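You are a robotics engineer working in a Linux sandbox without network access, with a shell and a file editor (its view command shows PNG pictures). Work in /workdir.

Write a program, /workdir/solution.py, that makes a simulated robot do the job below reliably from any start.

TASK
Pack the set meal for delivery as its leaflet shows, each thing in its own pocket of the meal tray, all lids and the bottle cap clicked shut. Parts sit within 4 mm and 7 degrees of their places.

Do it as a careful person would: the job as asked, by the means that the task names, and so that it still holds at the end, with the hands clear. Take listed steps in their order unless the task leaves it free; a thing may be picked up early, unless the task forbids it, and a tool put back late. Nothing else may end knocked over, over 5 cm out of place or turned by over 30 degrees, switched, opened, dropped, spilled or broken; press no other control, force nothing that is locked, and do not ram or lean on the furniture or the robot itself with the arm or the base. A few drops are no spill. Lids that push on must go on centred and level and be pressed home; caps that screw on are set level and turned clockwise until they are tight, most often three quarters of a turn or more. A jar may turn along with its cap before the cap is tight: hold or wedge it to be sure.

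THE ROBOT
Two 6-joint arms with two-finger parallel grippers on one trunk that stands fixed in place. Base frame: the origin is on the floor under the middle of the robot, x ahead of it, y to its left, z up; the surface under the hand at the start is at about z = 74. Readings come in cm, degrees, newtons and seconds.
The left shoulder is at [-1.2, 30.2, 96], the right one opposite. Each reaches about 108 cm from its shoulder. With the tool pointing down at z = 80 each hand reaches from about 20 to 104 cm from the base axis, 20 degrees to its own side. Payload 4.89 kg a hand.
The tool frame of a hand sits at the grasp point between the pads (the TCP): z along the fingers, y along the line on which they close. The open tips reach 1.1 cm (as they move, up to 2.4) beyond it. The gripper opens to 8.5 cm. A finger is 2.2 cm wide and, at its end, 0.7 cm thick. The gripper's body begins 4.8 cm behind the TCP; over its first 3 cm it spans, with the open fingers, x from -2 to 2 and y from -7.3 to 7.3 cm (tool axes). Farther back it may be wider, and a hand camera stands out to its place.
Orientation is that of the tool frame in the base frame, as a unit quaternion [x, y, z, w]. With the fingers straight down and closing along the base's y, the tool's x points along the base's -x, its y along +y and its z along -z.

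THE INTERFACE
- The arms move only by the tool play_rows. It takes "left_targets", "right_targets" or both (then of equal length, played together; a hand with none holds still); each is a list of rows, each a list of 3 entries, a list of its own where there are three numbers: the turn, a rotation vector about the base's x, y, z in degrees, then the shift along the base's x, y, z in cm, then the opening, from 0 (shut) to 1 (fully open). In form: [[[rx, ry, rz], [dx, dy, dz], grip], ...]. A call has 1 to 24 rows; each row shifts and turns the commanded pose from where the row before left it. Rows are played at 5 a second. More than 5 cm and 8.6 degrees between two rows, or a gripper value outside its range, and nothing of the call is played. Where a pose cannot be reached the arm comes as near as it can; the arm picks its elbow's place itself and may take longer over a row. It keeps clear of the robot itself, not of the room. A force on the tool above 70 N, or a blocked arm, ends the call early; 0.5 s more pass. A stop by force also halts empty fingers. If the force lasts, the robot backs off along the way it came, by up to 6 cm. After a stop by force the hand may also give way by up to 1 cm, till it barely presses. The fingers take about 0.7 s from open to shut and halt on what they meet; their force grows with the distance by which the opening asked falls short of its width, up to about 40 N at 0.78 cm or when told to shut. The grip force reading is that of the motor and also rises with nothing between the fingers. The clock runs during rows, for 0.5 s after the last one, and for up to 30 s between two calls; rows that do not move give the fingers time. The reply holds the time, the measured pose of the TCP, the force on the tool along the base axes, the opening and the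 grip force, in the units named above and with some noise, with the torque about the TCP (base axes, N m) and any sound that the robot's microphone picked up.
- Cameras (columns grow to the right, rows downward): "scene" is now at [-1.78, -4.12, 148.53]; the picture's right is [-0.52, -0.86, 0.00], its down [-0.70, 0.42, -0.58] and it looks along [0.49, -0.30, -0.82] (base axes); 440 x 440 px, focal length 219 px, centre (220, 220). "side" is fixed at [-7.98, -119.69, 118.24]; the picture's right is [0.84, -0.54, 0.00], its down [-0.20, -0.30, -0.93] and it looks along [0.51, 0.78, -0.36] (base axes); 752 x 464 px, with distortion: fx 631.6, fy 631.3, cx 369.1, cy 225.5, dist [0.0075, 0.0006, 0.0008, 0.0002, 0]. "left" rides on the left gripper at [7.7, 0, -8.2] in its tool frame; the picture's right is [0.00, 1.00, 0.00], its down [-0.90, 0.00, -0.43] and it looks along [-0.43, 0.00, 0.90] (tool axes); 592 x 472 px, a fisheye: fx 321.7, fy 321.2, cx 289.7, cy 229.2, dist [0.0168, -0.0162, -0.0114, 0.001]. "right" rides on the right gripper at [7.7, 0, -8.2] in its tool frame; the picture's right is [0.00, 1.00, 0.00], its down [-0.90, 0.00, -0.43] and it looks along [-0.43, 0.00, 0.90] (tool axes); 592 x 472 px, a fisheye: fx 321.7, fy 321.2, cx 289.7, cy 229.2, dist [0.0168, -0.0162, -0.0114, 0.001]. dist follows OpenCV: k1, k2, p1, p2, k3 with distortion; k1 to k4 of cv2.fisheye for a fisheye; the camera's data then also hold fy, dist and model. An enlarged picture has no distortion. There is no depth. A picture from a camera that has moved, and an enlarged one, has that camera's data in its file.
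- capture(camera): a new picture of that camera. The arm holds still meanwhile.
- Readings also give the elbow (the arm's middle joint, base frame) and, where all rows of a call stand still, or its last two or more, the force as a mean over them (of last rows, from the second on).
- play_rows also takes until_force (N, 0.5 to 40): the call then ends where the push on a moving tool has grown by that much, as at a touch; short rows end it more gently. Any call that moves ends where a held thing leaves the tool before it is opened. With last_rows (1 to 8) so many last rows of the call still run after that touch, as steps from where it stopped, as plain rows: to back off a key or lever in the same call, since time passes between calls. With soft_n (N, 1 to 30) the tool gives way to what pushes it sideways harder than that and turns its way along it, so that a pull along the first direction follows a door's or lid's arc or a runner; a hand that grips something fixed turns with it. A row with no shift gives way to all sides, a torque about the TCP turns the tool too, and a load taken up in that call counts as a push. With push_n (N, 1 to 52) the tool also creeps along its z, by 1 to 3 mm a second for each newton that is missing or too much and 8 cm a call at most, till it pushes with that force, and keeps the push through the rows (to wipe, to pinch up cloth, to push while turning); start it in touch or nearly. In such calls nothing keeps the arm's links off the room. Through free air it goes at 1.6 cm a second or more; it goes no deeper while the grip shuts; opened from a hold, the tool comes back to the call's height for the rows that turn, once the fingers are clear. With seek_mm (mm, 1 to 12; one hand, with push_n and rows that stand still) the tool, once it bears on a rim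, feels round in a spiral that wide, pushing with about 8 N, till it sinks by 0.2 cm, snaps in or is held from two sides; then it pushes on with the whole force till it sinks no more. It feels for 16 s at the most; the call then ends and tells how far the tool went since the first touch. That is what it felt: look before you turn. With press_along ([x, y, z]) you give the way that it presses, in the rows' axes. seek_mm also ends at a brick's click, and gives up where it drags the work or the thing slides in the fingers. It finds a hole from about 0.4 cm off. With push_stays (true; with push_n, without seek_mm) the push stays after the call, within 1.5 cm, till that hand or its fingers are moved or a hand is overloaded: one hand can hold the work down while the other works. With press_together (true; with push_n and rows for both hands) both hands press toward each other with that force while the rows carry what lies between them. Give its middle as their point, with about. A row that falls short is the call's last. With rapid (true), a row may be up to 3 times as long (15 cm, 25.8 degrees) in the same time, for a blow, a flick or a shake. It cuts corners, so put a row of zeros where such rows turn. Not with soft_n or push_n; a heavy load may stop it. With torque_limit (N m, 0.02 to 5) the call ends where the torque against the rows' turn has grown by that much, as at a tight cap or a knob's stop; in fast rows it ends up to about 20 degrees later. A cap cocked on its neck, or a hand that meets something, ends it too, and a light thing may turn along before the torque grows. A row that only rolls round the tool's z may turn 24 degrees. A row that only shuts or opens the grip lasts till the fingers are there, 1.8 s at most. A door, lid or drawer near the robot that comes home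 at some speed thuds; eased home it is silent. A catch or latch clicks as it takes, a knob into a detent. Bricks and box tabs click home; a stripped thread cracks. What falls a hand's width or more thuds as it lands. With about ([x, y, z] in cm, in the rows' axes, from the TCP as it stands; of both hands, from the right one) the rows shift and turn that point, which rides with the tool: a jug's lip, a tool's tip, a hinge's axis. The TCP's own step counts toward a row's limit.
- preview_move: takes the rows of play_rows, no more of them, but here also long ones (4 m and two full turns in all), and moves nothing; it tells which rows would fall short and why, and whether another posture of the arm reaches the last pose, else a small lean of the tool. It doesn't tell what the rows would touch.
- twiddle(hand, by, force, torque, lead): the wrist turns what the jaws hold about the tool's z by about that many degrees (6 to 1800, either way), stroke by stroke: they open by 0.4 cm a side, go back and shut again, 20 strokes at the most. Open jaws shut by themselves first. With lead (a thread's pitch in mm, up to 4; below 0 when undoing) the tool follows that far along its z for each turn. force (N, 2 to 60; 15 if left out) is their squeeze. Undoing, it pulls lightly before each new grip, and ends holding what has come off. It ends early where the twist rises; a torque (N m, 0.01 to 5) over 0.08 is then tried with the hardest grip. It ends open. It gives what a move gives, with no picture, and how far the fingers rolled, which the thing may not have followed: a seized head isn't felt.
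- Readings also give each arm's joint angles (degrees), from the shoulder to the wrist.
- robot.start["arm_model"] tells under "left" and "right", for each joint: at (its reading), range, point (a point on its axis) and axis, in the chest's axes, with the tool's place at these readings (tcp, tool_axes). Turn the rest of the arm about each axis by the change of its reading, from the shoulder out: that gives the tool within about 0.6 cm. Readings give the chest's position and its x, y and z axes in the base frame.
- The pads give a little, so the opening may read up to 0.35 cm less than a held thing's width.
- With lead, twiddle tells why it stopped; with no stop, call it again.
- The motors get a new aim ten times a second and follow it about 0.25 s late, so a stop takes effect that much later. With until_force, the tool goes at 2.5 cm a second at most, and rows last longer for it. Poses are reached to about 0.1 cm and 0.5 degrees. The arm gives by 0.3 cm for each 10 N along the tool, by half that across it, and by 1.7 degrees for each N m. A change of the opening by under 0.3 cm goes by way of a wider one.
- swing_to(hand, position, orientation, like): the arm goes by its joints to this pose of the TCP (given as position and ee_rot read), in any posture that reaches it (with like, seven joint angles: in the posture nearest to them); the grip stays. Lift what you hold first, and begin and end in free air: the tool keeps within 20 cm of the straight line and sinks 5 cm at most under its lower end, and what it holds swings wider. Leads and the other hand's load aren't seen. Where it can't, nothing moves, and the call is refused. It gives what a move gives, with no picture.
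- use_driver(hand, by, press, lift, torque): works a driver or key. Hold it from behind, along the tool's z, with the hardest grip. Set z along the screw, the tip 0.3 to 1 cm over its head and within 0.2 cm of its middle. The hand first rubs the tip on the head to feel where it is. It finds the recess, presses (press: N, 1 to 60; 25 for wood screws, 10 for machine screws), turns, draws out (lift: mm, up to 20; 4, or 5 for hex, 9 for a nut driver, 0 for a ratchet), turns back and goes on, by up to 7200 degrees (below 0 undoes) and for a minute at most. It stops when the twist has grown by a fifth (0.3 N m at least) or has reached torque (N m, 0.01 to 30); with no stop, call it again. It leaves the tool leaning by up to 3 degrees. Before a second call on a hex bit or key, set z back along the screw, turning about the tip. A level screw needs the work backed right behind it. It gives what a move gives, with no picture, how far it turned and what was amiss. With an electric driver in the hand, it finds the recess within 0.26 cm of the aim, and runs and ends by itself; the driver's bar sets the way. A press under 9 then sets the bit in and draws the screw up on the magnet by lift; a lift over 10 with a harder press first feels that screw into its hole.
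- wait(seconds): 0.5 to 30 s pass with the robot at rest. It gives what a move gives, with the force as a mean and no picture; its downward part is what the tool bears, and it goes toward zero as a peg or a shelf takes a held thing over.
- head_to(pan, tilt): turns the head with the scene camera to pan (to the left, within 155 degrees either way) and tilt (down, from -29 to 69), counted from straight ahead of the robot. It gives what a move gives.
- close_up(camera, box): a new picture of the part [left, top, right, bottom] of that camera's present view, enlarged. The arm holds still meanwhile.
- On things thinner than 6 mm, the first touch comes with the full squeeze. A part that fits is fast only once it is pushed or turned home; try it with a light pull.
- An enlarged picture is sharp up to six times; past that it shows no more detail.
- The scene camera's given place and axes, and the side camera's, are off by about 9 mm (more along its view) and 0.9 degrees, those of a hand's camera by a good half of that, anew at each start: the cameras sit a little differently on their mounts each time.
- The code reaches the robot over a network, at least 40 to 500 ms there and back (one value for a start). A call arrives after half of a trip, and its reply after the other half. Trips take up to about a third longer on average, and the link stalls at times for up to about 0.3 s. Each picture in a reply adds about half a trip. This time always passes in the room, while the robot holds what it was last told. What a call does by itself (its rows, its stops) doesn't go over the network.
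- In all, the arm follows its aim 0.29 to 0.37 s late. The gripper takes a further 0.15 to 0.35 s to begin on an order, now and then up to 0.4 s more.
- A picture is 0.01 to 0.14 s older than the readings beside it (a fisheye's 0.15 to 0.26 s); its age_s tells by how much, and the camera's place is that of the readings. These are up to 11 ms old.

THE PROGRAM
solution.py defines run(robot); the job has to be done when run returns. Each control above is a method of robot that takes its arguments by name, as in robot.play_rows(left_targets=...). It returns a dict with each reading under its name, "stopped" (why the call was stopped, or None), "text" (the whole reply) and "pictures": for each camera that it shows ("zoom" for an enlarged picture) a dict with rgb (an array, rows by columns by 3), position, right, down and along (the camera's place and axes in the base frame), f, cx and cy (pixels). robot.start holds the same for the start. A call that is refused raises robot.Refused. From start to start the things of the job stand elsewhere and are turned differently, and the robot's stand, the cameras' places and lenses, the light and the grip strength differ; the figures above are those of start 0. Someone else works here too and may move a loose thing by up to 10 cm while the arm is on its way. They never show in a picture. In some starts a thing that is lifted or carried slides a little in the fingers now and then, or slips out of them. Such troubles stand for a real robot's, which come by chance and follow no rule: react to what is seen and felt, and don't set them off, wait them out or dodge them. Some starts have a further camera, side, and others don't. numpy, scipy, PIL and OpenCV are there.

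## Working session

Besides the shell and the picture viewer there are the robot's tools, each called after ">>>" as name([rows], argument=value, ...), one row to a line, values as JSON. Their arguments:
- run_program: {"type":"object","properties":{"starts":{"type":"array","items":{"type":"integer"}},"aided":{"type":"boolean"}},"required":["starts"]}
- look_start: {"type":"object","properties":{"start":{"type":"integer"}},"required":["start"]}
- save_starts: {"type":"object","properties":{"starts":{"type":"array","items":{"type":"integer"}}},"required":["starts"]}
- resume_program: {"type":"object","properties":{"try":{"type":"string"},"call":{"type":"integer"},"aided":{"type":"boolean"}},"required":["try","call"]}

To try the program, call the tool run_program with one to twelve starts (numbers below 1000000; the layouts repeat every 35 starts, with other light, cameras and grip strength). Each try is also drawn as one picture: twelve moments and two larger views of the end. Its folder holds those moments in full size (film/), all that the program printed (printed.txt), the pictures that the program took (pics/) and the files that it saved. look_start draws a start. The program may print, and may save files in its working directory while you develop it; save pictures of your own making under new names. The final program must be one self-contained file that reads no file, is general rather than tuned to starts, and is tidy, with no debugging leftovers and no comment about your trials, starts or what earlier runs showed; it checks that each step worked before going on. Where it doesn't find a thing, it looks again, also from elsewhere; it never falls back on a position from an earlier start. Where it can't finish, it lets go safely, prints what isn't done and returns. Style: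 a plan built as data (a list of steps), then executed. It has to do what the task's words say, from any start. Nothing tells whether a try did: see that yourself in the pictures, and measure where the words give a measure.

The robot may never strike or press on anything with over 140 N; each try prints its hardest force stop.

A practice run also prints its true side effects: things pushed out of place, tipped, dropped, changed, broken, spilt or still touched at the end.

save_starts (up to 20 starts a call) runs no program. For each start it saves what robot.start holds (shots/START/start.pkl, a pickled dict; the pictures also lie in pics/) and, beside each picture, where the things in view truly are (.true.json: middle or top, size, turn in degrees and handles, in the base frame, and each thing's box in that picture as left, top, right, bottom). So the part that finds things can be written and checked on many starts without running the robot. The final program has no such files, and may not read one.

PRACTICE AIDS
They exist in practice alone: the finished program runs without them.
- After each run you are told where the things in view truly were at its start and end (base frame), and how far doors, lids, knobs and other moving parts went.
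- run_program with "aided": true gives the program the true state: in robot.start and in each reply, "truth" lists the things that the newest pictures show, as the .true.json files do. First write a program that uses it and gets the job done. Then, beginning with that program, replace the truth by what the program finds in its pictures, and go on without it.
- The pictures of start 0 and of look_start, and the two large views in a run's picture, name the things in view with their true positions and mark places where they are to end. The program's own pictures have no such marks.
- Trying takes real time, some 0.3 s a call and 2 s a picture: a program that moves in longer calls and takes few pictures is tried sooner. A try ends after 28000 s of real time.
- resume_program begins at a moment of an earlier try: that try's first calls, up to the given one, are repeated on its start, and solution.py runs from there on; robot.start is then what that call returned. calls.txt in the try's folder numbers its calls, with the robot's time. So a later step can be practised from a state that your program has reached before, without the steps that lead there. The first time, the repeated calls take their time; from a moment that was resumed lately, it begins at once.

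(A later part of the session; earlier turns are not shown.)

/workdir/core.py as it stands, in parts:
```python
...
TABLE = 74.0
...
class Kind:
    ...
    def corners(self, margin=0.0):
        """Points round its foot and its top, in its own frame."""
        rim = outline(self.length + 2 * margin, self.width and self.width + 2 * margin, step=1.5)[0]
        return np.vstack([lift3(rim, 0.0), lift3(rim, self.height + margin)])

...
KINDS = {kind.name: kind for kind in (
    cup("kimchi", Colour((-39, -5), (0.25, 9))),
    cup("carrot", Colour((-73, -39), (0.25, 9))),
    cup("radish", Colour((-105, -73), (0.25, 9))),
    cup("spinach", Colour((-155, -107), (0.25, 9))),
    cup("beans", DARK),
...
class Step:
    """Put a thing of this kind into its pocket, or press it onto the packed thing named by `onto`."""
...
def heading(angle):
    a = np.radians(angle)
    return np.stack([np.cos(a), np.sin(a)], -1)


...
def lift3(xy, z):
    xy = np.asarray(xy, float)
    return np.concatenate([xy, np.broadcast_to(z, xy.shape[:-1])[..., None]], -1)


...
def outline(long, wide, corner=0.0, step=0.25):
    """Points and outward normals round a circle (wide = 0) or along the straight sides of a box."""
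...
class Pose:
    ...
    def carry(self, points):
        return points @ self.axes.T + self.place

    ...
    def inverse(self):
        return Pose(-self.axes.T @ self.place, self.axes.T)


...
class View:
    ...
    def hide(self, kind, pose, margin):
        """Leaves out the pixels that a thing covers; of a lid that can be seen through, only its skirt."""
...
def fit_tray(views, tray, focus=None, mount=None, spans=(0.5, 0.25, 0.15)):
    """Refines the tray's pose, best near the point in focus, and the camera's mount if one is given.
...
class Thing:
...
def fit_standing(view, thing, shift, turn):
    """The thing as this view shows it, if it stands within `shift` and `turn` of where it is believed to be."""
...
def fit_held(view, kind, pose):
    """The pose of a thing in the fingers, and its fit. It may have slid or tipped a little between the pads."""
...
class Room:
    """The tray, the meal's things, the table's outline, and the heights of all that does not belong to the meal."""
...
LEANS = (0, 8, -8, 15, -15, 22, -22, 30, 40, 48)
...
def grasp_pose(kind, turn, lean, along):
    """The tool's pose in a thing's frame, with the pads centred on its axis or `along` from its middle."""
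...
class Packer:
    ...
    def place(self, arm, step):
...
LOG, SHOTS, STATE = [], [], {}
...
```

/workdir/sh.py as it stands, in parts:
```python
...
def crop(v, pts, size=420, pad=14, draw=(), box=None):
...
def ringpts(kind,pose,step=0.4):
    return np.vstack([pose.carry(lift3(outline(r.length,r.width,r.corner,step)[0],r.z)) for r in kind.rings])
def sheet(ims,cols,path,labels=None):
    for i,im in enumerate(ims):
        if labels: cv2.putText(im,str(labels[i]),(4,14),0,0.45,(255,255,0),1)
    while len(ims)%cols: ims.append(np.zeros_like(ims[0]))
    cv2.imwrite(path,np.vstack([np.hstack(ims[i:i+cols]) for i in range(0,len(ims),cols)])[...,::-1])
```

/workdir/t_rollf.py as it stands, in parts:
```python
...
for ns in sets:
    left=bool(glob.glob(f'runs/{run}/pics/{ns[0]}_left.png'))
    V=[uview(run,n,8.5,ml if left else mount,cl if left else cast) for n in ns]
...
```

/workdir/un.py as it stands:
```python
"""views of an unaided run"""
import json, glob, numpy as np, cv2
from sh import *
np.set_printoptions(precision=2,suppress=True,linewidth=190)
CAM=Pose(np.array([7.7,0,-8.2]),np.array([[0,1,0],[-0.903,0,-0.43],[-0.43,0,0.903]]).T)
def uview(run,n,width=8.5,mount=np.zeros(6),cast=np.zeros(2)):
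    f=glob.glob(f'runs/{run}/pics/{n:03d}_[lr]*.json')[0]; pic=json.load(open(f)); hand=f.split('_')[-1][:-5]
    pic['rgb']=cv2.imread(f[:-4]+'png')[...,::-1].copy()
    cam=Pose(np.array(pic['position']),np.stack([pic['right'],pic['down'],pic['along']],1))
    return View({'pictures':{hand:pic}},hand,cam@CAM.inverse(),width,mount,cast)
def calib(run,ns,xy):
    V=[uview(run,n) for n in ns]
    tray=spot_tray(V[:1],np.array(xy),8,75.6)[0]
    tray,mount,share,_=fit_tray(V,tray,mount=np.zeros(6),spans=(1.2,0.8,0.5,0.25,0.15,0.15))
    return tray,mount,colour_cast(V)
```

>>> run_program(starts=[384,351,352,356,360,366])

```text
start 384: the program ran to its end; ended at 919 s after 470 calls; force stops 0; side effects: none; picture: runs/039_start384/film.png
truly, at the start (base frame, cm): meal tray middle [68.9, -0.1, 74.8], turned -43.0 degrees; kimchi cup middle [38.8, 15.4, 75.9], turned -39.0 degrees; pickled radish cup middle [48.0, -5.6, 75.9], turned -65.0 degrees; spinach cup middle [64.9, 36.9, 75.9], turned -69.0 degrees; braised bean cup middle [46.0, 6.8, 75.9], turned 10.0 degrees; carrot salad cup middle [32.4, 7.5, 75.9], turned -97.0 degrees; rice tub middle [87.9, -15.5, 75.9], turned -58.0 degrees; rolled omelette tub middle [88.7, -31.1, 75.9], turned -62.0 degrees; foil rice roll middle [75.7, -31.4, 75.9], turned -46.0 degrees; yoghurt drink middle [52.0, 40.0, 77.7], turned -70.0 degrees; soy sauce bottle middle [28.5, 15.1, 76.5], turned 153.0 degrees; seaweed packet middle [67.6, -22.5, 76.2], turned 23.0 degrees; cutlery box middle [98.0, -11.0, 75.1], turned -45.0 degrees; round lid middle [55.5, 16.2, 74.5], turned -48.0 degrees; round lid middle [54.4, 25.7, 74.5], turned 47.0 degrees; round lid middle [46.4, 22.5, 74.5], turned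 -46.0 degrees
truly, at the end (base frame, cm): meal tray middle [69.0, -0.2, 74.8], turned -43.0 degrees; kimchi cup middle [67.2, 13.7, 76.3], turned -32.0 degrees; pickled radish cup middle [72.5, 8.7, 76.3], turned -68.0 degrees; spinach cup middle [77.9, 3.8, 76.3], turned -102.0 degrees; braised bean cup middle [83.1, -1.1, 76.3], turned 17.0 degrees; carrot salad cup middle [78.4, -7.1, 76.3], turned -90.0 degrees; rice tub middle [63.4, 7.0, 76.3], turned -43.0 degrees; rolled omelette tub middle [72.0, -1.0, 76.3], turned -43.0 degrees; foil rice roll middle [59.9, 0.8, 76.3], turned -43.0 degrees; yoghurt drink middle [67.8, -6.6, 78.1], turned -112.0 degrees; soy sauce bottle middle [71.3, -9.8, 76.9], turned 150.0 degrees; seaweed packet middle [74.0, -13.1, 76.6], turned 136.0 degrees; cutlery box middle [59.6, -5.8, 75.5], turned -43.0 degrees; round lid middle [78.4, -7.1, 77.9], turned -59.0 degrees; round lid middle [83.1, -1.1, 77.9], turned 24.0 degrees; round lid middle [77.9, 3.8, 77.9], turned -58.0 degrees
rice into its pocket: the rice was not standing where it had been
tub lid onto omelette: it would not go home, and is gripped anew
The meal is packed.

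start 351: the program ran to its end; ended at 717 s after 390 calls; force stops 0; side effects: none; picture: runs/039_start351/film.png
truly, at the start (base frame, cm): meal tray middle [62.9, 5.8, 74.8], turned -89.0 degrees; kimchi cup middle [55.7, 38.3, 75.9], turned -65.0 degrees; pickled radish cup middle [46.9, 28.6, 75.9], turned -57.0 degrees; spinach cup middle [65.2, 37.8, 75.9], turned -94.0 degrees; braised bean cup middle [44.6, 9.4, 75.9], turned 39.0 degrees; carrot salad cup middle [47.2, 38.7, 75.9], turned -94.0 degrees; rice tub middle [67.7, -17.7, 75.9], turned 66.0 degrees; rolled omelette tub middle [45.4, -22.1, 75.9], turned -102.0 degrees; foil rice roll middle [45.2, -8.0, 75.9], turned -92.0 degrees; yoghurt drink middle [88.0, 45.1, 77.7], turned -88.0 degrees; soy sauce bottle middle [43.2, 46.1, 76.5], turned 162.0 degrees; seaweed packet middle [50.8, -36.5, 76.2], turned -31.0 degrees; cutlery box middle [76.5, -25.8, 75.1], turned 90.0 degrees; round lid middle [69.7, 29.2, 74.5], turned -118.0 degrees; round lid middle [79.9, 32.6, 74.5], turned -27.0 degrees; round lid middle [76.0, 45.4, 74.5], turned 118.0 degrees
truly, at the end (base frame, cm): meal tray middle [63.0, 5.8, 74.8], turned -89.0 degrees; kimchi cup middle [71.8, 16.8, 76.3], turned -84.0 degrees; pickled radish cup middle [72.0, 9.5, 76.3], turned -75.0 degrees; spinach cup middle [72.1, 2.2, 76.3], turned -122.0 degrees; braised bean cup middle [72.2, -5.0, 76.3], turned 30.0 degrees; carrot salad cup middle [64.6, -5.9, 76.3], turned -132.0 degrees; rice tub middle [64.2, 14.9, 76.3], turned 91.0 degrees; rolled omelette tub middle [64.3, 3.2, 76.3], turned -89.0 degrees; foil rice roll middle [57.3, 12.8, 76.3], turned -89.0 degrees; yoghurt drink middle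 [57.7, 2.2, 78.1], turned -127.0 degrees; soy sauce bottle middle [57.7, -2.4, 76.9], turned 74.0 degrees; seaweed packet middle [57.2, -6.8, 76.6], turned -90.0 degrees; cutlery box middle [52.4, 8.6, 75.5], turned 91.0 degrees; round lid middle [72.1, 2.2, 77.9], turned -137.0 degrees; round lid middle [64.6, -5.9, 77.9], turned -57.0 degrees; round lid middle [72.2, -5.0, 77.9], turned 79.0 degrees
The meal is packed.

start 352: the program ran to its end; ended at 944 s after 387 calls; force stops 0; side effects: none; picture: runs/039_start352/film.png
truly, at the start (base frame, cm): meal tray middle [72.0, -2.6, 74.8], turned -89.0 degrees; kimchi cup middle [54.1, 37.0, 75.9], turned 116.0 degrees; pickled radish cup middle [58.5, 18.5, 75.9], turned -83.0 degrees; spinach cup middle [74.8, 18.5, 75.9], turned -114.0 degrees; braised bean cup middle [65.7, 17.8, 75.9], turned -90.0 degrees; carrot salad cup middle [56.1, 27.3, 75.9], turned -168.0 degrees; rice tub middle [76.6, -25.9, 75.9], turned -75.0 degrees; rolled omelette tub middle [65.4, -42.0, 75.9], turned -118.0 degrees; foil rice roll middle [53.8, -17.7, 75.9], turned 84.0 degrees; yoghurt drink middle [83.9, 34.8, 77.7], turned 108.0 degrees; soy sauce bottle middle [55.0, 9.6, 76.5], turned 124.0 degrees; seaweed packet middle [56.1, -42.1, 76.2], turned -11.0 degrees; cutlery box middle [96.0, -39.5, 75.1], turned 74.0 degrees; round lid middle [65.1, 27.5, 74.5], turned -179.0 degrees; round lid middle [86.1, 18.3, 74.5], turned -104.0 degrees; round lid middle [80.8, 26.8, 74.5], turned -91.0 degrees
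truly, at the end (base frame, cm): meal tray middle [72.1, -2.6, 74.8], turned -89.0 degrees; kimchi cup middle [80.9, 8.4, 76.3], turned 87.0 degrees; pickled radish cup middle [81.0, 1.2, 76.3], turned -95.0 degrees; spinach cup middle [81.2, -6.1, 76.3], turned -132.0 degrees; braised bean cup middle [81.3, -13.3, 76.3], turned -119.0 degrees; carrot salad cup middle [73.7, -14.2, 76.3], turned 163.0 degrees; rice tub middle [73.2, 6.5, 76.3], turned 91.0 degrees; rolled omelette tub middle [73.6, -5.1, 76.3], turned -89.0 degrees; foil rice roll middle [66.6, 4.7, 76.3], turned 91.0 degrees; yoghurt drink middle [66.8, -6.3, 78.1], turned 79.0 degrees; soy sauce bottle middle [66.9, -10.9, 76.9], turned 86.0 degrees; seaweed packet middle [66.4, -15.2, 76.6], turned 90.0 degrees; cutlery box middle [61.7, 0.3, 75.5], turned 91.0 degrees; round lid middle [81.0, 1.2, 77.9], turned 162.0 degrees; round lid middle [73.7, -14.2, 77.9], turned -122.0 degrees; round lid middle [81.3, -13.3, 77.9], turned -130.0 degrees
The meal is packed.

start 356: the program ran to its end; ended at 780 s after 383 calls; force stops 0; side effects: none; picture: runs/039_start356/film.png
truly, at the start (base frame, cm): meal tray middle [52.5, -41.8, 74.8], turned -3.0 degrees; kimchi cup middle [32.8, -34.4, 75.9], turned -92.0 degrees; pickled radish cup middle [33.2, -21.5, 75.9], turned 34.0 degrees; spinach cup middle [37.5, -10.1, 75.9], turned -135.0 degrees; braised bean cup middle [43.3, -23.5, 75.9], turned 79.0 degrees; carrot salad cup middle [53.7, -24.3, 75.9], turned -92.0 degrees; rice tub middle [54.8, -62.3, 75.9], turned -75.0 degrees; rolled omelette tub middle [46.8, -74.4, 75.9], turned -88.0 degrees; foil rice roll middle [39.4, -68.2, 75.9], turned -93.0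 degrees; yoghurt drink middle [74.4, -1.1, 77.7], turned 154.0 degrees; soy sauce bottle middle [61.4, -24.2, 76.5], turned 161.0 degrees; seaweed packet middle [32.8, -80.0, 76.2], turned 143.0 degrees; cutlery box middle [62.6, -71.2, 75.1], turned -97.0 degrees; round lid middle [46.4, -13.5, 74.5], turned -92.0 degrees; round lid middle [68.2, -17.6, 74.5], turned -86.0 degrees; round lid middle [62.2, -9.0, 74.5], turned 68.0 degrees
truly, at the end (base frame, cm): meal tray middle [52.4, -42.3, 74.8], turned -2.0 degrees; kimchi cup middle [42.0, -33.0, 76.3], turned -84.0 degrees; pickled radish cup middle [49.2, -33.3, 76.3], turned 22.0 degrees; spinach cup middle [56.5, -33.4, 76.3], turned -167.0 degrees; braised bean cup middle [63.7, -33.7, 76.3], turned 66.0 degrees; carrot salad cup middle [64.2, -41.3, 76.3], turned -114.0 degrees; rice tub middle [43.4, -40.6, 76.3], turned -2.0 degrees; rolled omelette tub middle [55.1, -41.0, 76.3], turned -2.0 degrees; foil rice roll middle [44.9, -47.6, 76.3], turned -2.0 degrees; yoghurt drink middle [55.7, -47.9, 78.1], turned 112.0 degrees; soy sauce bottle middle [60.3, -48.0, 76.9], turned 141.0 degrees; seaweed packet middle [64.6, -48.7, 76.6], turned 180.0 degrees; cutlery box middle [49.0, -52.7, 75.5], turned 178.0 degrees; round lid middle [42.0, -33.0, 77.9], turned -114.0 degrees; round lid middle [63.7, -33.7, 77.9], turned -100.0 degrees; round lid middle [56.5, -33.4, 77.9], turned 46.0 degrees
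The meal is packed.

start 360: the program ran to its end; ended at 1081 s after 446 calls; force stops 0; side effects: none; picture: runs/039_start360/film.png
truly, at the start (base frame, cm): meal tray middle [65.4, 7.1, 74.8], turned 44.0 degrees; kimchi cup middle [62.1, 42.4, 75.9], turned -97.0 degrees; pickled radish cup middle [40.1, 7.0, 75.9], turned 121.0 degrees; spinach cup middle [54.9, 50.1, 75.9], turned 31.0 degrees; braised bean cup middle [46.8, 18.0, 75.9], turned -58.0 degrees; carrot salad cup middle [37.1, 15.7, 75.9], turned -42.0 degrees; rice tub middle [105.4, 4.4, 75.9], turned -64.0 degrees; rolled omelette tub middle [90.0, -28.0, 75.9], turned 144.0 degrees; foil rice roll middle [76.0, -21.8, 75.9], turned 60.0 degrees; yoghurt drink middle [44.4, 43.6, 77.7], turned -163.0 degrees; soy sauce bottle middle [30.5, 18.6, 76.5], turned -77.0 degrees; seaweed packet middle [85.1, -35.0, 76.2], turned -83.0 degrees; cutlery box middle [97.8, -3.5, 75.1], turned -40.0 degrees; round lid middle [55.9, 22.8, 74.5], turned -50.0 degrees; round lid middle [63.3, 31.3, 74.5], turned 123.0 degrees; round lid middle [53.7, 34.6, 74.5], turned -78.0 degrees
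truly, at the end (base frame, cm): meal tray middle [65.5, 7.1, 74.8], turned 44.0 degrees; kimchi cup middle [51.4, 5.9, 76.3], turned -133.0 degrees; pickled radish cup middle [56.7, 10.9, 76.3], turned 135.0 degrees; spinach cup middle [61.9, 16.0, 76.3], turned -15.0 degrees; braised bean cup middle [67.1, 21.0, 76.3], turned -53.0 degrees; carrot salad cup middle [72.8, 16.1, 76.3], turned -27.0 degrees; rice tub middle [58.1, 1.8, 76.3], turned 44.0 degrees; rolled omelette tub middle [66.3, 9.9, 76.3], turned -136.0 degrees; foil rice roll middle [64.1, -1.9, 76.3], turned 44.0 degrees; yoghurt drink middle [71.8, 5.6, 78.1], turned 161.0 degrees; soy sauce bottle middle [75.2, 8.8, 76.9], turned -33.0 degrees; seaweed packet middle [78.4, 11.4, 76.6], turned -136.0 degrees; cutlery box middle [70.5, -2.5, 75.5], turned 44.0 degrees; round lid middle [67.1, 21.0, 77.9], turned -45.0 degrees; round lid middle [72.8, 16.1, 77.9], turned 118.0 degrees; round lid middle [61.9, 16.0, 77.9], turned -103.0 degrees
tub lid onto omelette: the tub lid may not be in its place
The meal is packed.

start 366: the program ran to its end; ended at 1056 s after 429 calls; force stops 0; side effects: none; picture: runs/039_start366/film.png
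truly, at the start (base frame, cm): meal tray middle [68.7, -1.6, 74.8], turned -45.0 degrees; kimchi cup middle [38.7, 14.3, 75.9], turned -51.0 degrees; pickled radish cup middle [50.8, -11.1, 75.9], turned -127.0 degrees; spinach cup middle [45.8, 21.2, 75.9], turned -24.0 degrees; braised bean cup middle [27.8, 14.9, 75.9], turned -30.0 degrees; carrot salad cup middle [34.8, 7.3, 75.9], turned -47.0 degrees; rice tub middle [86.2, -15.9, 75.9], turned -55.0 degrees; rolled omelette tub middle [90.3, -31.0, 75.9], turned -44.0 degrees; foil rice roll middle [72.8, -31.0, 75.9], turned -50.0 degrees; yoghurt drink middle [61.8, 45.7, 77.7], turned 110.0 degrees; soy sauce bottle middle [57.1, 28.1, 76.5], turned -110.0 degrees; seaweed packet middle [87.2, -42.5, 76.2], turned -71.0 degrees; cutlery box middle [102.8, -11.0, 75.1], turned -86.0 degrees; round lid middle [49.4, 11.5, 74.5], turned -143.0 degrees; round lid middle [61.3, 23.5, 74.5], turned -43.0 degrees; round lid middle [43.5, 4.2, 74.5], turned 157.0 degrees
truly, at the end (base frame, cm): meal tray middle [68.8, -1.6, 74.8], turned -45.0 degrees; kimchi cup middle [67.6, 12.4, 76.3], turned -36.0 degrees; pickled radish cup middle [72.7, 7.3, 76.3], turned -122.0 degrees; spinach cup middle [77.7, 2.1, 76.3], turned -50.0 degrees; braised bean cup middle [82.9, -2.9, 76.3], turned -70.0 degrees; carrot salad cup middle [77.9, -8.9, 76.3], turned -43.0 degrees; rice tub middle [63.4, 5.8, 76.3], turned -45.0 degrees; rolled omelette tub middle [71.6, -2.5, 76.3], turned -46.0 degrees; foil rice roll middle [59.8, -0.3, 76.3], turned -45.0 degrees; yoghurt drink middle [67.4, -7.9, 78.1], turned 65.0 degrees; soy sauce bottle middle [70.7, -11.2, 76.9], turned -135.0 degrees; seaweed packet middle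 [73.3, -14.7, 76.6], turned -46.0 degrees; cutlery box middle [59.0, -6.7, 75.5], turned -45.0 degrees; round lid middle [82.9, -2.9, 77.9], turned -169.0 degrees; round lid middle [77.9, -8.9, 77.9], turned -59.0 degrees; round lid middle [77.7, 2.1, 77.9], turned 142.0 degrees
tub lid onto omelette: the tub lid may not be in its place
tub lid onto omelette: the tub lid slipped out of the fingers
The meal is packed.
```

```bash
cd /workdir; cat chk.py | head -30; echo ...; head -c 600 chk_more.py; for s in 384 360 366; do ls runs/039_start$s/pics | grep -c png; done; cat mont.py
```

```text
import numpy as np, sys
from solution import POCKETS
names=list(POCKETS)
E={
25:"71.8 -5.4 -47|71.1 8.7|75.9 3.4|81.0 -1.9|85.8 -7.0|80.8 -13.1|66.7 2.2 -47|74.7 -6.5 -47|62.9 -3.8 -47|70.3 -11.7|73.5 -15.1|75.9 -18.6 -47|62.2 -10.3 -47",
26:"71.5 -4.0 -90|80.5 6.8|80.6 -0.3|80.5 -7.8|80.6 -14.8|73.0 -15.7|72.9 4.9 90|72.8 -6.6 -90|66.2 3.1 -90|66.0 -7.5|66.0 -12.2|65.5 -16.5 -92|61.1 -0.9 -90",
27:"45.9 -44.0 -88|54.6 -32.8|54.7 -40.1|55.0 -47.3|55.3 -54.5|47.7 -55.7|47.0 -34.9 -88|47.3 -46.5 -88|40.2 -36.9 92|40.6 -47.7|40.8 -52.4|40.4 -56.5 -88|35.2 -41.4 -88",
28:"74.2 -8.5 -45|72.9 5.6|78.0 0.5|83.1 -4.6|88.2 -9.7|83.3 -15.6|68.8 -1.0 135|77.0 -9.3 135|65.2 -7.2 -45|72.8 -14.9|76.0 -18.1|78.7 -21.5 -46|64.6 -13.7 -45",
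29:"46.8 -38.5 -91|55.8 -27.7|55.8 -34.9|55.7 -42.1|55.6 -49.5|47.9 -50.1|48.3 -29.4 -90|48.1 -41.0 -90|41.4 -31.3 -90|41.2 -41.9|41.3 -46.6|40.7 -50.8 88|36.5 -35.4 90",
}
exec(open('chk_more.py').read()) if __import__('os').path.exists('chk_more.py') else None
for s,t in E.items():
    r=[list(map(float,p.split())) for p in t.split('|')]
    c,a=np.array(r[0][:2]),np.radians(r[0][2]); R=np.array([[np.cos(a),-np.sin(a)],[np.sin(a),np.cos(a)]])
    d=[10*np.linalg.norm(np.array(q[:2])-c-R@[POCKETS[n].x,POCKETS[n].y]) for n,q in zip(names,r[1:])]
    t=[abs((q[2]-r[0][2]+90)%180-90) for q in r[1:] if len(q)>2]
    print(s,'worst %.1f mm (%s), worst turn %.0f deg'%(max(d),names[int(np.argmax(d))],max(t)))
...
E.update({
30:"47.5 -39.4 -93|56.8 -29.0|56.6 -36.2|56.3 -43.4|55.9 -50.7|48.3 -51.0|49.3 -30.4 -92|48.6 -42.1 -92|42.4 -31.9 -93|41.9 -42.7|41.6 -47.3|40.9 -51.5 -94|37.1 -35.9 -93",
31:"67.8 13.0 -43|65.9 26.9|71.4 22.0|76.7 17.1|81.8 12.2|77.3 5.9|62.1 20.1 -43|70.6 12.3 -43|58.9 14.1 -43|66.7 6.7|70.0 3.5|72.6 0.1 -45|58.4 7.6 -43",
32:"68.2 -8.1 -45|67.0 5.9|72.1 0.8|77.2 -4.1|82.3 -9.2|77.5 -15.2|62.9 -0.7 -45|70.9 -8.9 -45|59.3 -6.7 -45|66.8 -14.4|70.2 -17.6|72.8 -21.0 134|58.7 -13.2 -45",
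33:"53.6 -55.9 0|42.8 -46.8|49.8 -47.0|57.2 -46.9|64.4 -47.0|65.1 -54.5|44.5 -54.7 0|56.3 -54.5 0|94
103
99
import sys,cv2,numpy as np
def mont(files,out,cols=3,scale=1.0,labels=True):
    ims=[]
    for f in files:
        im=cv2.imread(f) if isinstance(f,str) else f
        if im is None: continue
        if scale!=1: im=cv2.resize(im,None,fx=scale,fy=scale,interpolation=cv2.INTER_AREA if scale<1 else cv2.INTER_CUBIC)
        im=im.copy()
        if labels and isinstance(f,str): cv2.putText(im,f[-32:],(3,14),0,0.45,(0,255,255),1)
        ims.append(im)
    h=max(i.shape[0] for i in ims);w=max(i.shape[1] for i in ims)
    rows=(len(ims)+cols-1)//cols
    M=np.zeros((rows*h,cols*w,3),np.uint8)
    for k,i in enumerate(ims):
        M[k//cols*h:k//cols*h+i.shape[0],k%cols*w:k%cols*w+i.shape[1]]=i
    cv2.imwrite(out,M)
if __name__=='__main__':
    mont(sys.argv[4:],sys.argv[1],int(sys.argv[2]),float(sys.argv[3]))
```

View /workdir/runs/039_start366/film.png

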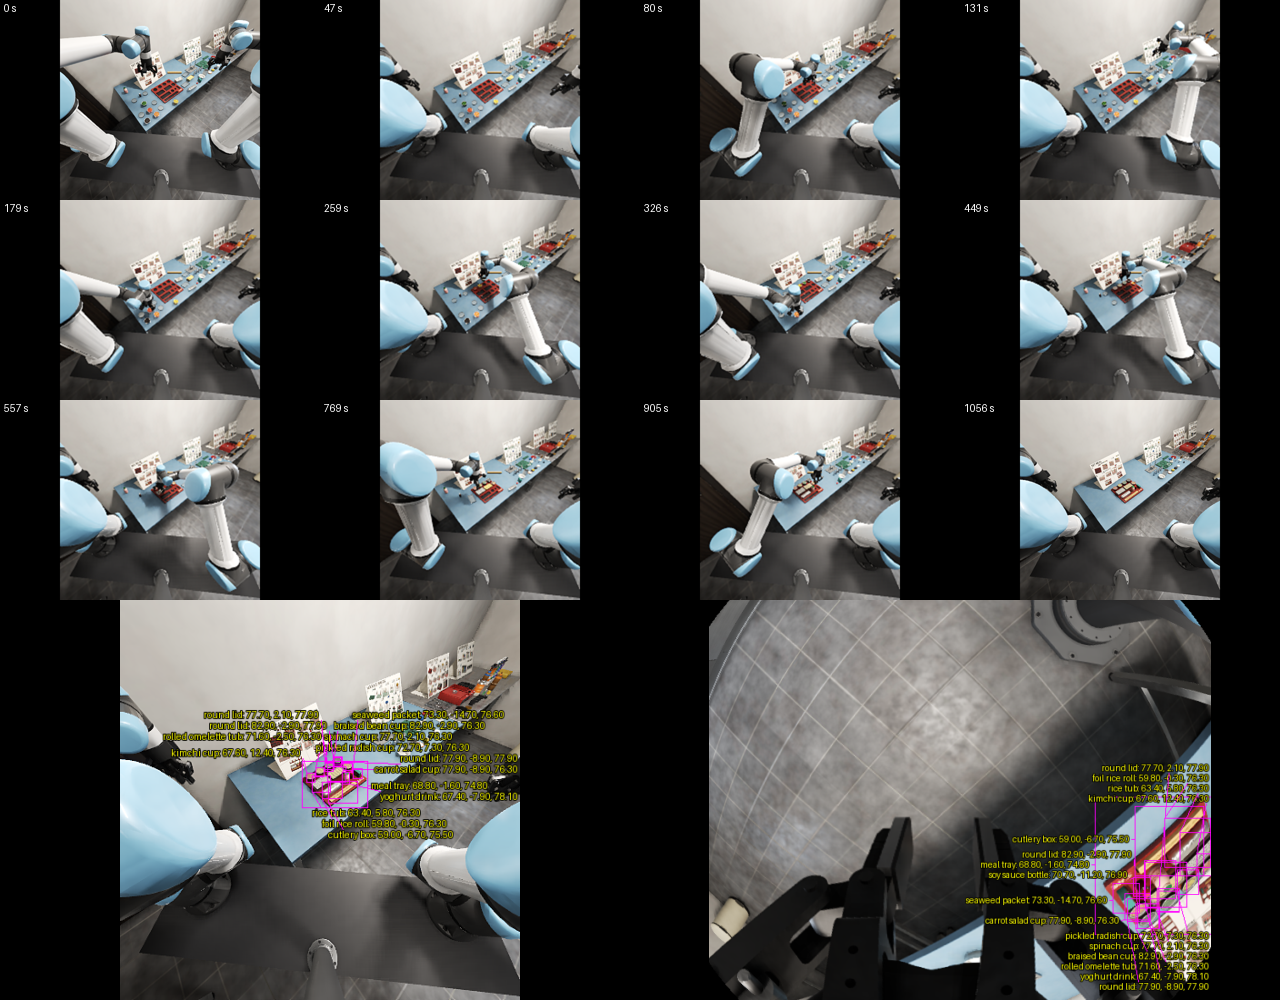

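```bash
cd /workdir && cat >> chk_more.py <<'E'

E={
384:"69.0 -0.2 -43|67.2 13.7|72.5 8.7|77.9 3.8|83.1 -1.1|78.4 -7.1|63.4 7.0 -43|72.0 -1.0 -43|59.9 0.8 -43|67.8 -6.6|71.3 -9.8|74.0 -13.1 136|59.6 -5.8 -43",
351:"63.0 5.8 -89|71.8 16.8|72.0 9.5|72.1 2.2|72.2 -5.0|64.6 -5.9|64.2 14.9 91|64.3 3.2 -89|57.3 12.8 -89|57.7 2.2|57.7 -2.4|57.2 -6.8 -90|52.4 8.6 91",
352:"72.1 -2.6 -89|80.9 8.4|81.0 1.2|81.2 -6.1|81.3 -13.3|73.7 -14.2|73.2 6.5 91|73.6 -5.1 -89|66.6 4.7 91|66.8 -6.3|66.9 -10.9|66.4 -15.2 90|61.7 0.3 91",
356:"52.4 -42.3 -2|42.0 -33.0|49.2 -33.3|56.5 -33.4|63.7 -33.7|64.2 -41.3|43.4 -40.6 -2|55.1 -41.0 -2|44.9 -47.6 -2|55.7 -47.9|60.3 -48.0|64.6 -48.7 180|49.0 -52.7 178",
360:"65.5 7.1 44|51.4 5.9|56.7 10.9|61.9 16.0|67.1 21.0|72.8 16.1|58.1 1.8 44|66.3 9.9 -136|64.1 -1.9 44|71.8 5.6|75.2 8.8|78.4 11.4 -136|70.5 -2.5 44",
366:"68.8 -1.6 -45|67.6 12.4|72.7 7.3|77.7 2.1|82.9 -2.9|77.9 -8.9|63.4 5.8 -45|71.6 -2.5 -46|59.8 -0.3 -45|67.4 -7.9|70.7 -11.2|73.3 -14.7 -46|59.0 -6.7 -45",
}
E
python chk.py; python mont.py /tmp/a.png 5 0.5 $(ls runs/039_start366/pics/*.png | sed -n 58,82p)
```

```text
384 worst 1.9 mm (spinach), worst turn 1 deg
351 worst 1.8 mm (spinach), worst turn 1 deg
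352 worst 2.1 mm (roll), worst turn 1 deg
356 worst 2.1 mm (spinach), worst turn 2 deg
360 worst 2.3 mm (seaweed), worst turn 0 deg
366 worst 3.3 mm (cutlery), worst turn 1 deg
```

View /tmp/a.png

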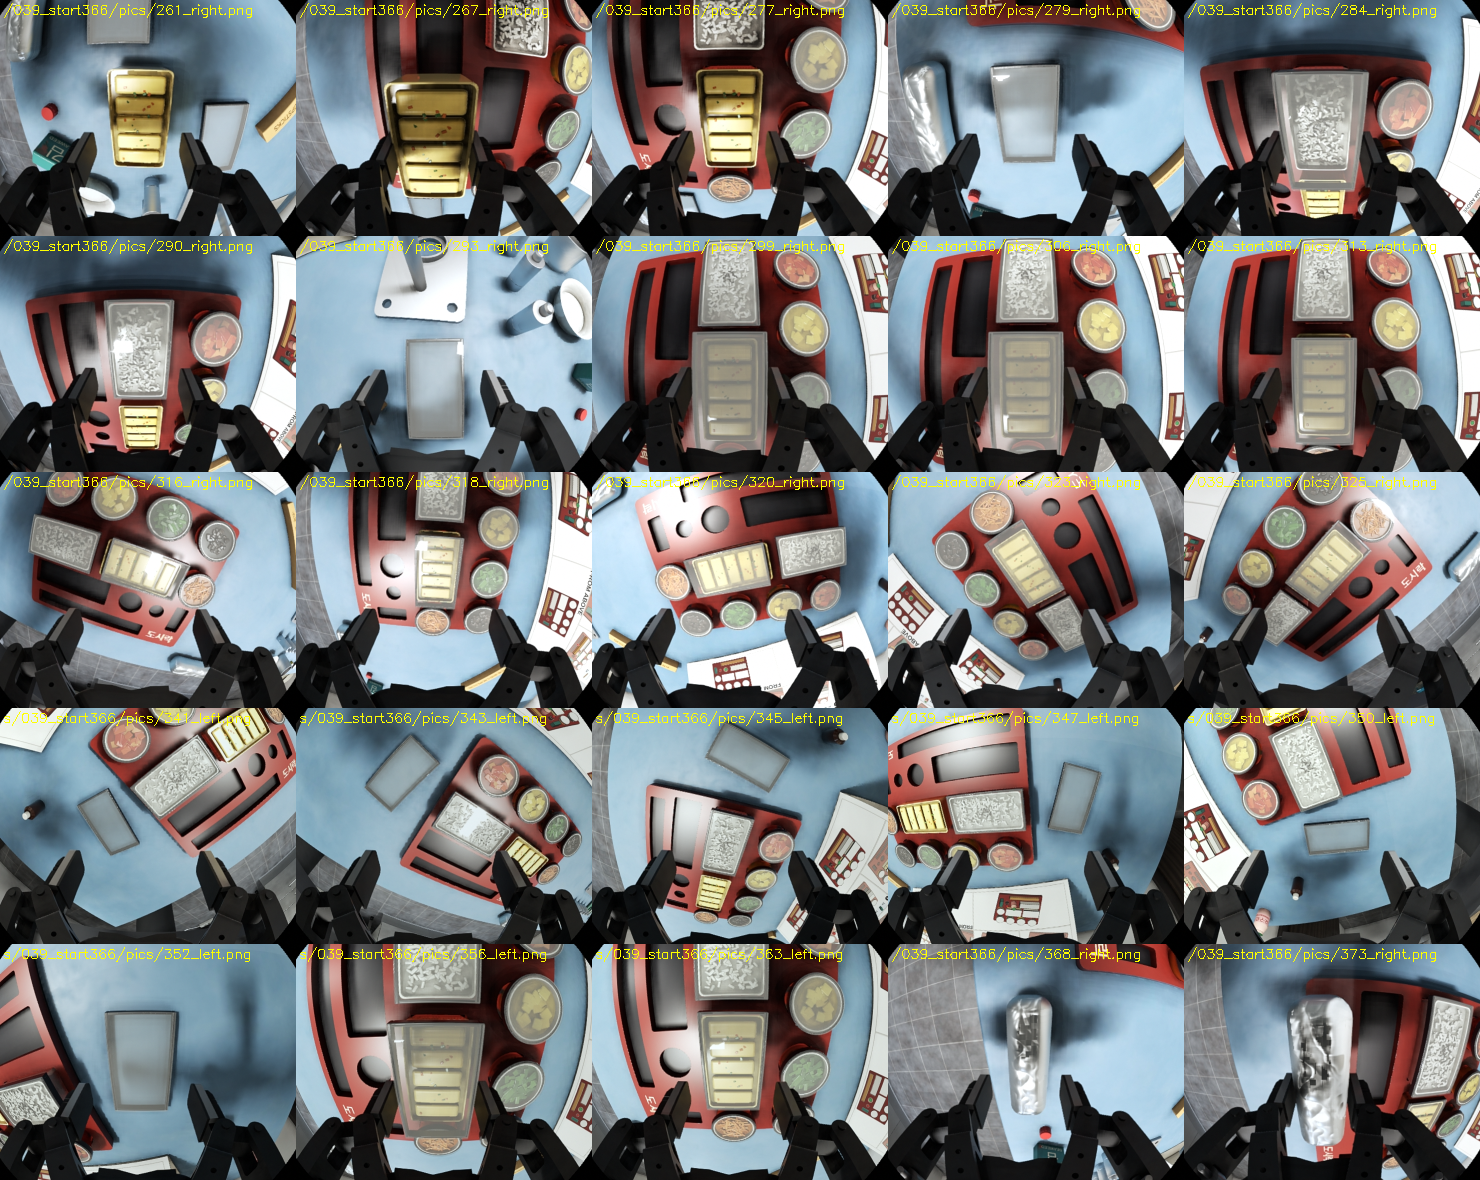

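```bash
cd /workdir && cat t_tl.py | head -40; for r in 039_start384 039_start360 033_start31 033_start32 033_start33; do echo $r; ls runs/$r/pics/*.png | sed 's/.*pics.//; s/_right.png/r/; s/_left.png/l/' | tr '\n' ' '; echo; done; ls runs/039_start366/pics/*.png | head -14 | sed 's/.*pics.//' | tr '\n' ' '
```

```text
import glob,re,collections
for kind in ('tub lid','cutlery','roll','rice','omelette','cup lid','cap'):
    C=collections.Counter(); per={}
    for f in sorted(glob.glob('runs/0[123]*/log.txt')):
        if int(f[5:8])<14: continue
        for blk in re.split(r'\n(?===)',open(f).read()):
            if blk.startswith('== '+kind+' ') and 'hover' in blk:
                n=blk.count('  hover'); C[n]+=1; per.setdefault(f[5:-8],[]).append(n)
    print(kind,sorted(C.items()))
    if kind in ('cap','cutlery'): print(' '.join(f'{k}:{"".join(map(str,v))}' for k,v in per.items()).replace('_start','/'))
039_start384
000l 000r 000_scene.png 000_side.png 007r 010r 012r 016r 019r 026l 029l 031l 035l 038l 041l 043l 046l 048l 052l 055l 058l 060l 067r 071r 074r 079l 088l 093l 099r 105r 115r 120l 128l 138l 140l 148l 157l 159l 167l 178l 180l 189l 198l 200l 208l 218l 220l 228l 238l 241l 248l 256l 258l 265l 273l 278r 282r 285r 292l 297r 307r 313r 315r 321r 327r 329r 335r 344r 347r 354r 364r 372r 379r 395r 400r 408r 411r 418r 427r 431l 439l 449l 451l 459l 468l 472r 478r 487r 490r 496r 503r 506r 512r 519r 
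039_start360
000l 000r 000_scene.png 000_side.png 006l 009l 011l 015l 018l 025r 028r 030r 034r 037r 041r 046l 049l 051l 055l 058l 060l 062l 065l 067l 071l 078l 085l 088l 095l 101l 104l 112l 122l 124l 129l 140l 142l 149l 155l 158l 164l 170l 172l 178l 183l 185l 191l 199l 202l 206l 211l 214l 220l 225l 231r 246l 255l 257l 264r 267r 279r 285r 296r 298r 304r 311r 313r 318r 325r 328r 335r 342r 348l 350l 352l 354l 356l 374r 376r 378r 380r 382r 385r 391r 397r 399r 406r 415r 420l 426l 432l 434l 441l 446l 451r 457r 464r 466r 471r 476r 480l 488l 494l 
033_start31
000l 000r 000_scene.png 000_side.png 005l 008l 010l 014l 017l 024r 027r 029r 033r 036r 040r 045l 048l 050l 053l 055l 057l 060l 062l 065l 069l 072l 078l 086l 088l 094l 101l 104l 108l 120l 122l 130l 136l 139l 148l 154l 157l 166l 173l 175l 181l 189l 191l 199l 212l 215l 221l 232l 239r 253l 255l 257l 260l 262l 281l 283l 285l 287l 289l 292l 296l 306l 308l 314l 320l 324r 331r 336r 342l 350l 359l 365l 370r 378r 387r 393l 395l 397l 399l 401l 416l 418l 420l 423l 425l 430r 434r 441r 446l 452l 460l 463l 469l 471l 474l 477l 483l 491l 496r 504r 515r 517r 524r 532r 534r 539r 548r 553l 568r 575r 581r 
033_start32
000l 000r 000_scene.png 000_side.png 006r 009r 011r 015r 018r 025l 028l 030l 034l 037l 040l 042l 045l 049l 052l 059r 062r 066r 068r 070r 077l 082l 090l 096r 104r 111r 113r 120r 131r 133r 141r 148r 150r 159r 167r 171l 177l 184l 187l 190l 193l 200r 205l 213l 220l 225r 230r 235r 237r 246r 253r 258l 266l 273l 278r 286r 292r 294r 303r 311r 313r 322r 329r 331r 337r 345r 352r 360r 370r 376r 382r 385r 391r 398r 400r 407r 414r 418l 421l 423l 427l 429l 437l 447l 452r 458r 464r 466r 473r 481r 484r 493r 500r 
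033_start33
000l 000r 000_scene.png 000_side.png 007r 010r 012r 016r 019r 021r 024r 026r 030r 033r 035r 038r 040r 043r 045r 049r 056r 063r 066r 082r 090r 092r 101r 107r 110r 120r 129r 132r 142r 149r 151r 158r 164r 166r 172r 179r 181r 186r 197r 199r 205r 211r 214r 219r 225r 227r 234r 241r 243r 250r 257r 259r 267r 277r 287r 295r 305r 310r 320r 326r 332r 340r 342r 348r 359r 365r 373r 386r 391r 397r 400r 407r 414r 416r 425r 434r 436r 443r 449r 451r 458r 464r 466r 471r 477r 479r 486r 494r 
000_left.png 000_right.png 000_scene.png 000_side.png 007_right.png 010_right.png 012_right.png 016_right.png 019_right.png 026_left.png 029_left.png 031_left.png 035_left.png 038_left.png 
```

```bash
cd /workdir && python t_tl.py | grep -v "/"; cat > t_tl2.py <<'E'
from un import *
import core
C={'039_start366':([7,10,12,16,19],(68.7,-1.6),[(279,[284],'rice'),(293,[299,306],'omelette')]),
   '039_start384':([7,10,12,16,19],(68.9,-0.1),[(329,[335],'rice'),(347,[354,364,372,379],'omelette'),(395,[400],'omelette')]),
   '039_start360':([25,28,30,34,37],(65.4,7.1),[(313,[318],'rice'),(328,[335],'omelette')]),
   '033_start31':([24,27,29,33,36],(67.8,13),[(370,[378,387],'omelette')]),
   '033_start32':([6,9,11,15,18],(68.2,-8.1),[(331,[337,345,352,360],'rice')]),
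   '033_start33':([7,10,12,16,19],(53.6,-55.9),[(259,[267,277,287,295],'rice'),(342,[348,359,365,373],'omelette')])}
k=KINDS['tub lid']; ims=[]; labs=[]; OUT=[]
for run,(cal,xy,jobs) in C.items():
    tray,mount,cast=calib(run,cal,xy); room=Room(tray)
    for pick,aims,onto in jobs:
        pv=uview(run,pick,7.3,mount,cast); lean=min(LEANS,key=lambda l:abs(l-pv.tool.lean))
        T=fit_standing(pv,Thing(k,pv.tool.place[:2],pv.tool.yaw,TABLE),2.6,8)
        al=(pv.tool.place[:2]-T.xy)@heading(pv.tool.yaw)
        g=min((grasp_pose(k,0,lean,a) for a in (0,-1.122,1.122)),key=lambda g:abs(g.place[0]-al))
        for n in aims:
            v=uview(run,n,5.85,mount,cast); exp=v.tool@g.inverse(); LOG.clear()
            pose,score=fit_held(v,k,exp); v0=uview(run,n,5.85,mount,cast)
            v.hide(k,pose,0.1); tr=fit_tray([v],tray,room.seat(Step(onto)).xy)[0]; room.tray=tr
            seat=room.seat(Step(onto)); b=fit_standing(v,seat,0.3,2.0)
            print(run[9:],n,'lean',lean,'al %.1f'%g.place[0],LOG[0][10:].split(' w ')[0],'USED',((pose.place-exp.place)@exp.axes),'below',(b.xy-seat.xy)@exp.axes[:2,:2],round(b.score,2))
            ims.append(crop(v0,exp.carry(k.corners(0.6)),(250,370),6,[(ringpts(k,pose,0.5),(255,0,0)),(b.pose.carry(lift3(outline(10.08,5.255,0.6,0.5)[0],3.8)),(0,255,0))])); labs.append(f'{run[9:]} {n}')
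            OUT.append((run,n,mount,cast,g,onto,tr))
pickle.dump(OUT,open('/tmp/tl.pkl','wb'))
sheet(ims,6,'/tmp/a.png',labs)
E
OPENBLAS_NUM_THREADS=1 python t_tl2.py
```

```text
tub lid [(1, 85), (2, 25), (3, 5), (4, 10)]
cutlery [(1, 62), (2, 5), (3, 2)]
roll [(1, 65), (2, 5), (3, 1)]
rice [(1, 65)]
omelette [(1, 65), (2, 2), (3, 1)]
cup lid [(1, 283)]
cap [(1, 55), (2, 2), (3, 7), (4, 15)]
366 284 lean 0 al 0.0  [ 0.12  0.04  0.   -0.   -0.    0.14] 0.23 slid [ 0.14 -0.   -0.18 -0.   -0.16  0.18] 0.44 USED [-0.14 -0.    0.18] below [-0.05 -0.02] 0.51
366 299 lean 30 al -0.8  [-0.09 -0.03 -0.05 -0.01  0.    0.01] 0.43 slid [-0.06 -0.01 -0.16 -0.01 -0.39  0.03] 0.45 USED [ 0.11 -0.03  0.  ] below [-0.    0.02] 0.3
366 306 lean 30 al -0.8  [-0.09 -0.02 -0.05 -0.03 -0.    0.05] 0.49 slid [-0.07 -0.01 -0.13  0.   -0.12 -0.  ] 0.49 USED [ 0.11 -0.02  0.  ] below [-0.04  0.06] 0.34
384 335 lean 0 al 0.0  [ 0.07  0.01  0.    0.    0.   -0.4 ] 0.28 slid [ 0.11  0.02 -0.12  0.    0.09 -0.33] 0.44 USED [-0.11  0.02  0.12] below [-0.18  0.09] 0.31
384 354 lean 22 al 0.3  [-0.07  0.01 -0.03  0.24 -0.   -0.59] 0.26 slid [-0.01  0.02 -0.22  0.17  0.76 -0.41] 0.38 USED [0.09 0.02 0.2 ] below [-0.01  0.08] 0.26
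384 364 lean 22 al 0.3  [-0.07  0.01 -0.03  0.24  0.   -0.61] 0.26 slid [-0.01  0.02 -0.22  0.17  0.76 -0.42] 0.37 USED [0.09 0.02 0.2 ] below [0.01 0.02] 0.33
384 372 lean 22 al 0.3  [-0.07  0.06 -0.03  0.13  0.   -0.32] 0.23 slid [-0.01  0.02 -0.22  0.15  0.63 -0.42] 0.37 USED [0.09 0.02 0.2 ] below [0.01 0.05] 0.34
384 379 lean 22 al 0.3  [-0.07 -0.01 -0.03  0.32  0.   -0.81] 0.24 slid [-0.01  0.03 -0.22  0.18  0.64 -0.43] 0.36 USED [0.09 0.03 0.2 ] below [0.01 0.06] 0.28
384 400 lean 0 al 0.0  [ 0.09  0.05 -0.   -0.    0.   -0.2 ] 0.34 slid [ 0.15  0.02 -0.13  0.    0.78 -0.39] 0.41 USED [-0.09  0.05  0.  ] below [-0.23  0.13] 0.34
360 318 lean 0 al 0.0  [-0.24 -0.02  0.    0.    0.    0.36] 0.26 slid [-0.18 -0.03 -0.17  0.    0.3   0.23] 0.51 USED [ 0.18 -0.03  0.17] below [0.   0.01] 0.57
360 335 lean 30 al 1.5  [ 0.18 -0.05  0.1  -0.37 -0.    0.64] 0.35 slid [-0.83 -0.03 -0.69 -0.29 -1.14  0.5 ] 0.42 USED [-0.2  -0.05  0.  ] below [ 0.08 -0.  ] 0.55
31 378 lean 22 al 0.3  [-0.19 -0.12 -0.08  0.18  0.   -0.44] 0.25 slid [-0.3  -0.02  0.36  0.16 -0.33 -0.42] 0.46 USED [ 0.15 -0.02 -0.44] below [-0.02  0.08] 0.19
31 387 lean 22 al 0.3  [-0.09  0.38 -0.04  0.12  0.   -0.29] 0.14 slid [ 0.05  0.05 -0.96 -0.01  0.04  0.01] 0.2 USED [0.1  0.38 0.  ] below [-0.    0.07] 0.22
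32 337 lean 0 al 0.0  [-0.02  0.    0.    0.   -0.    0.04] 0.39 slid [-0.04  0.01  0.04  0.   -0.25  0.11] 0.42 USED [ 0.02  0.   -0.  ] below [0.02 0.07] 0.63
32 345 lean 0 al 0.0  [-0.1   0.01  0.    0.    0.    0.46] 0.31 slid [ 0.03 -0.01 -0.07  0.    2.38 -0.23] 0.43 USED [-0.03 -0.01  0.07] below [0.02 0.07] 0.63
32 352 lean 0 al 0.0  [ 0.13  0.02 -0.01  0.05 -0.01  1.21] 0.21 slid [ 0.07 -0.01 -0.1   0.    4.98 -0.29] 0.42 USED [-0.07 -0.01  0.1 ] below [0.03 0.06] 0.65
32 360 lean 0 al 0.0  [-0.45  0.02  0.05  0.21 -0.02  2.11] 0.15 slid [ 0.02  0.01 -0.    0.    6.32  0.09] 0.4 USED [-0.02  0.01  0.  ] below [0.02 0.06] 0.63
33 267 lean 0 al 0.0  [-0.22 -0.06  0.   -0.    0.   -0.08] 0.17 slid [-0.16 -0.01 -0.21 -0.    0.18 -0.14] 0.54 USED [ 0.16 -0.01  0.21] below [-0.    0.07] 0.57
33 277 lean 0 al 0.0  [-0.22  0.08  0.   -0.   -0.   -0.15] 0.22 slid [-0.16 -0.01 -0.22 -0.    0.12 -0.13] 0.54 USED [ 0.16 -0.01  0.22] below [0.06 0.01] 0.59
33 287 lean 0 al 0.0  [-0.22  0.08  0.   -0.   -0.   -0.18] 0.24 slid [-0.16 -0.01 -0.22 -0.    0.05 -0.14] 0.54 USED [ 0.16 -0.01  0.22] below [0.09 0.03] 0.57
33 295 lean 0 al 0.0  [-0.23  0.09  0.   -0.    0.   -0.22] 0.2 slid [-0.16 -0.01 -0.23 -0.    0.09 -0.13] 0.44 USED [ 0.16 -0.01  0.23] below [ 0.04 -0.  ] 0.52
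33 348 lean 0 al -1.1  [-0.05  0.05  0.   -0.    0.   -0.09] 0.23 slid [ 0.04 -0.01 -0.16 -0.    0.41 -0.12] 0.48 USED [-0.04 -0.01  0.16] below [-0.03 -0.1 ] 0.57
33 359 lean 0 al -1.1  [-0.05  0.02  0.    0.   -0.    0.06] 0.36 slid [ 0.05 -0.01 -0.15  0.    0.82 -0.19] 0.5 USED [-0.05 -0.01  0.15] below [-0.04 -0.1 ] 0.58
33 365 lean 0 al -1.1  [-0.05  0.02  0.    0.    0.    0.07] 0.33 slid [ 0.05 -0.01 -0.15  0.    0.83 -0.17] 0.47 USED [-0.05 -0.01  0.15] below [-0.02 -0.08] 0.6
33 373 lean 0 al -1.1  [-0.05  0.03 -0.   -0.    0.    0.13] 0.35 slid [ 0.05 -0.01 -0.15  0.    0.86 -0.19] 0.49 USED [-0.05 -0.01  0.15] below [-0.01 -0.08] 0.59
```

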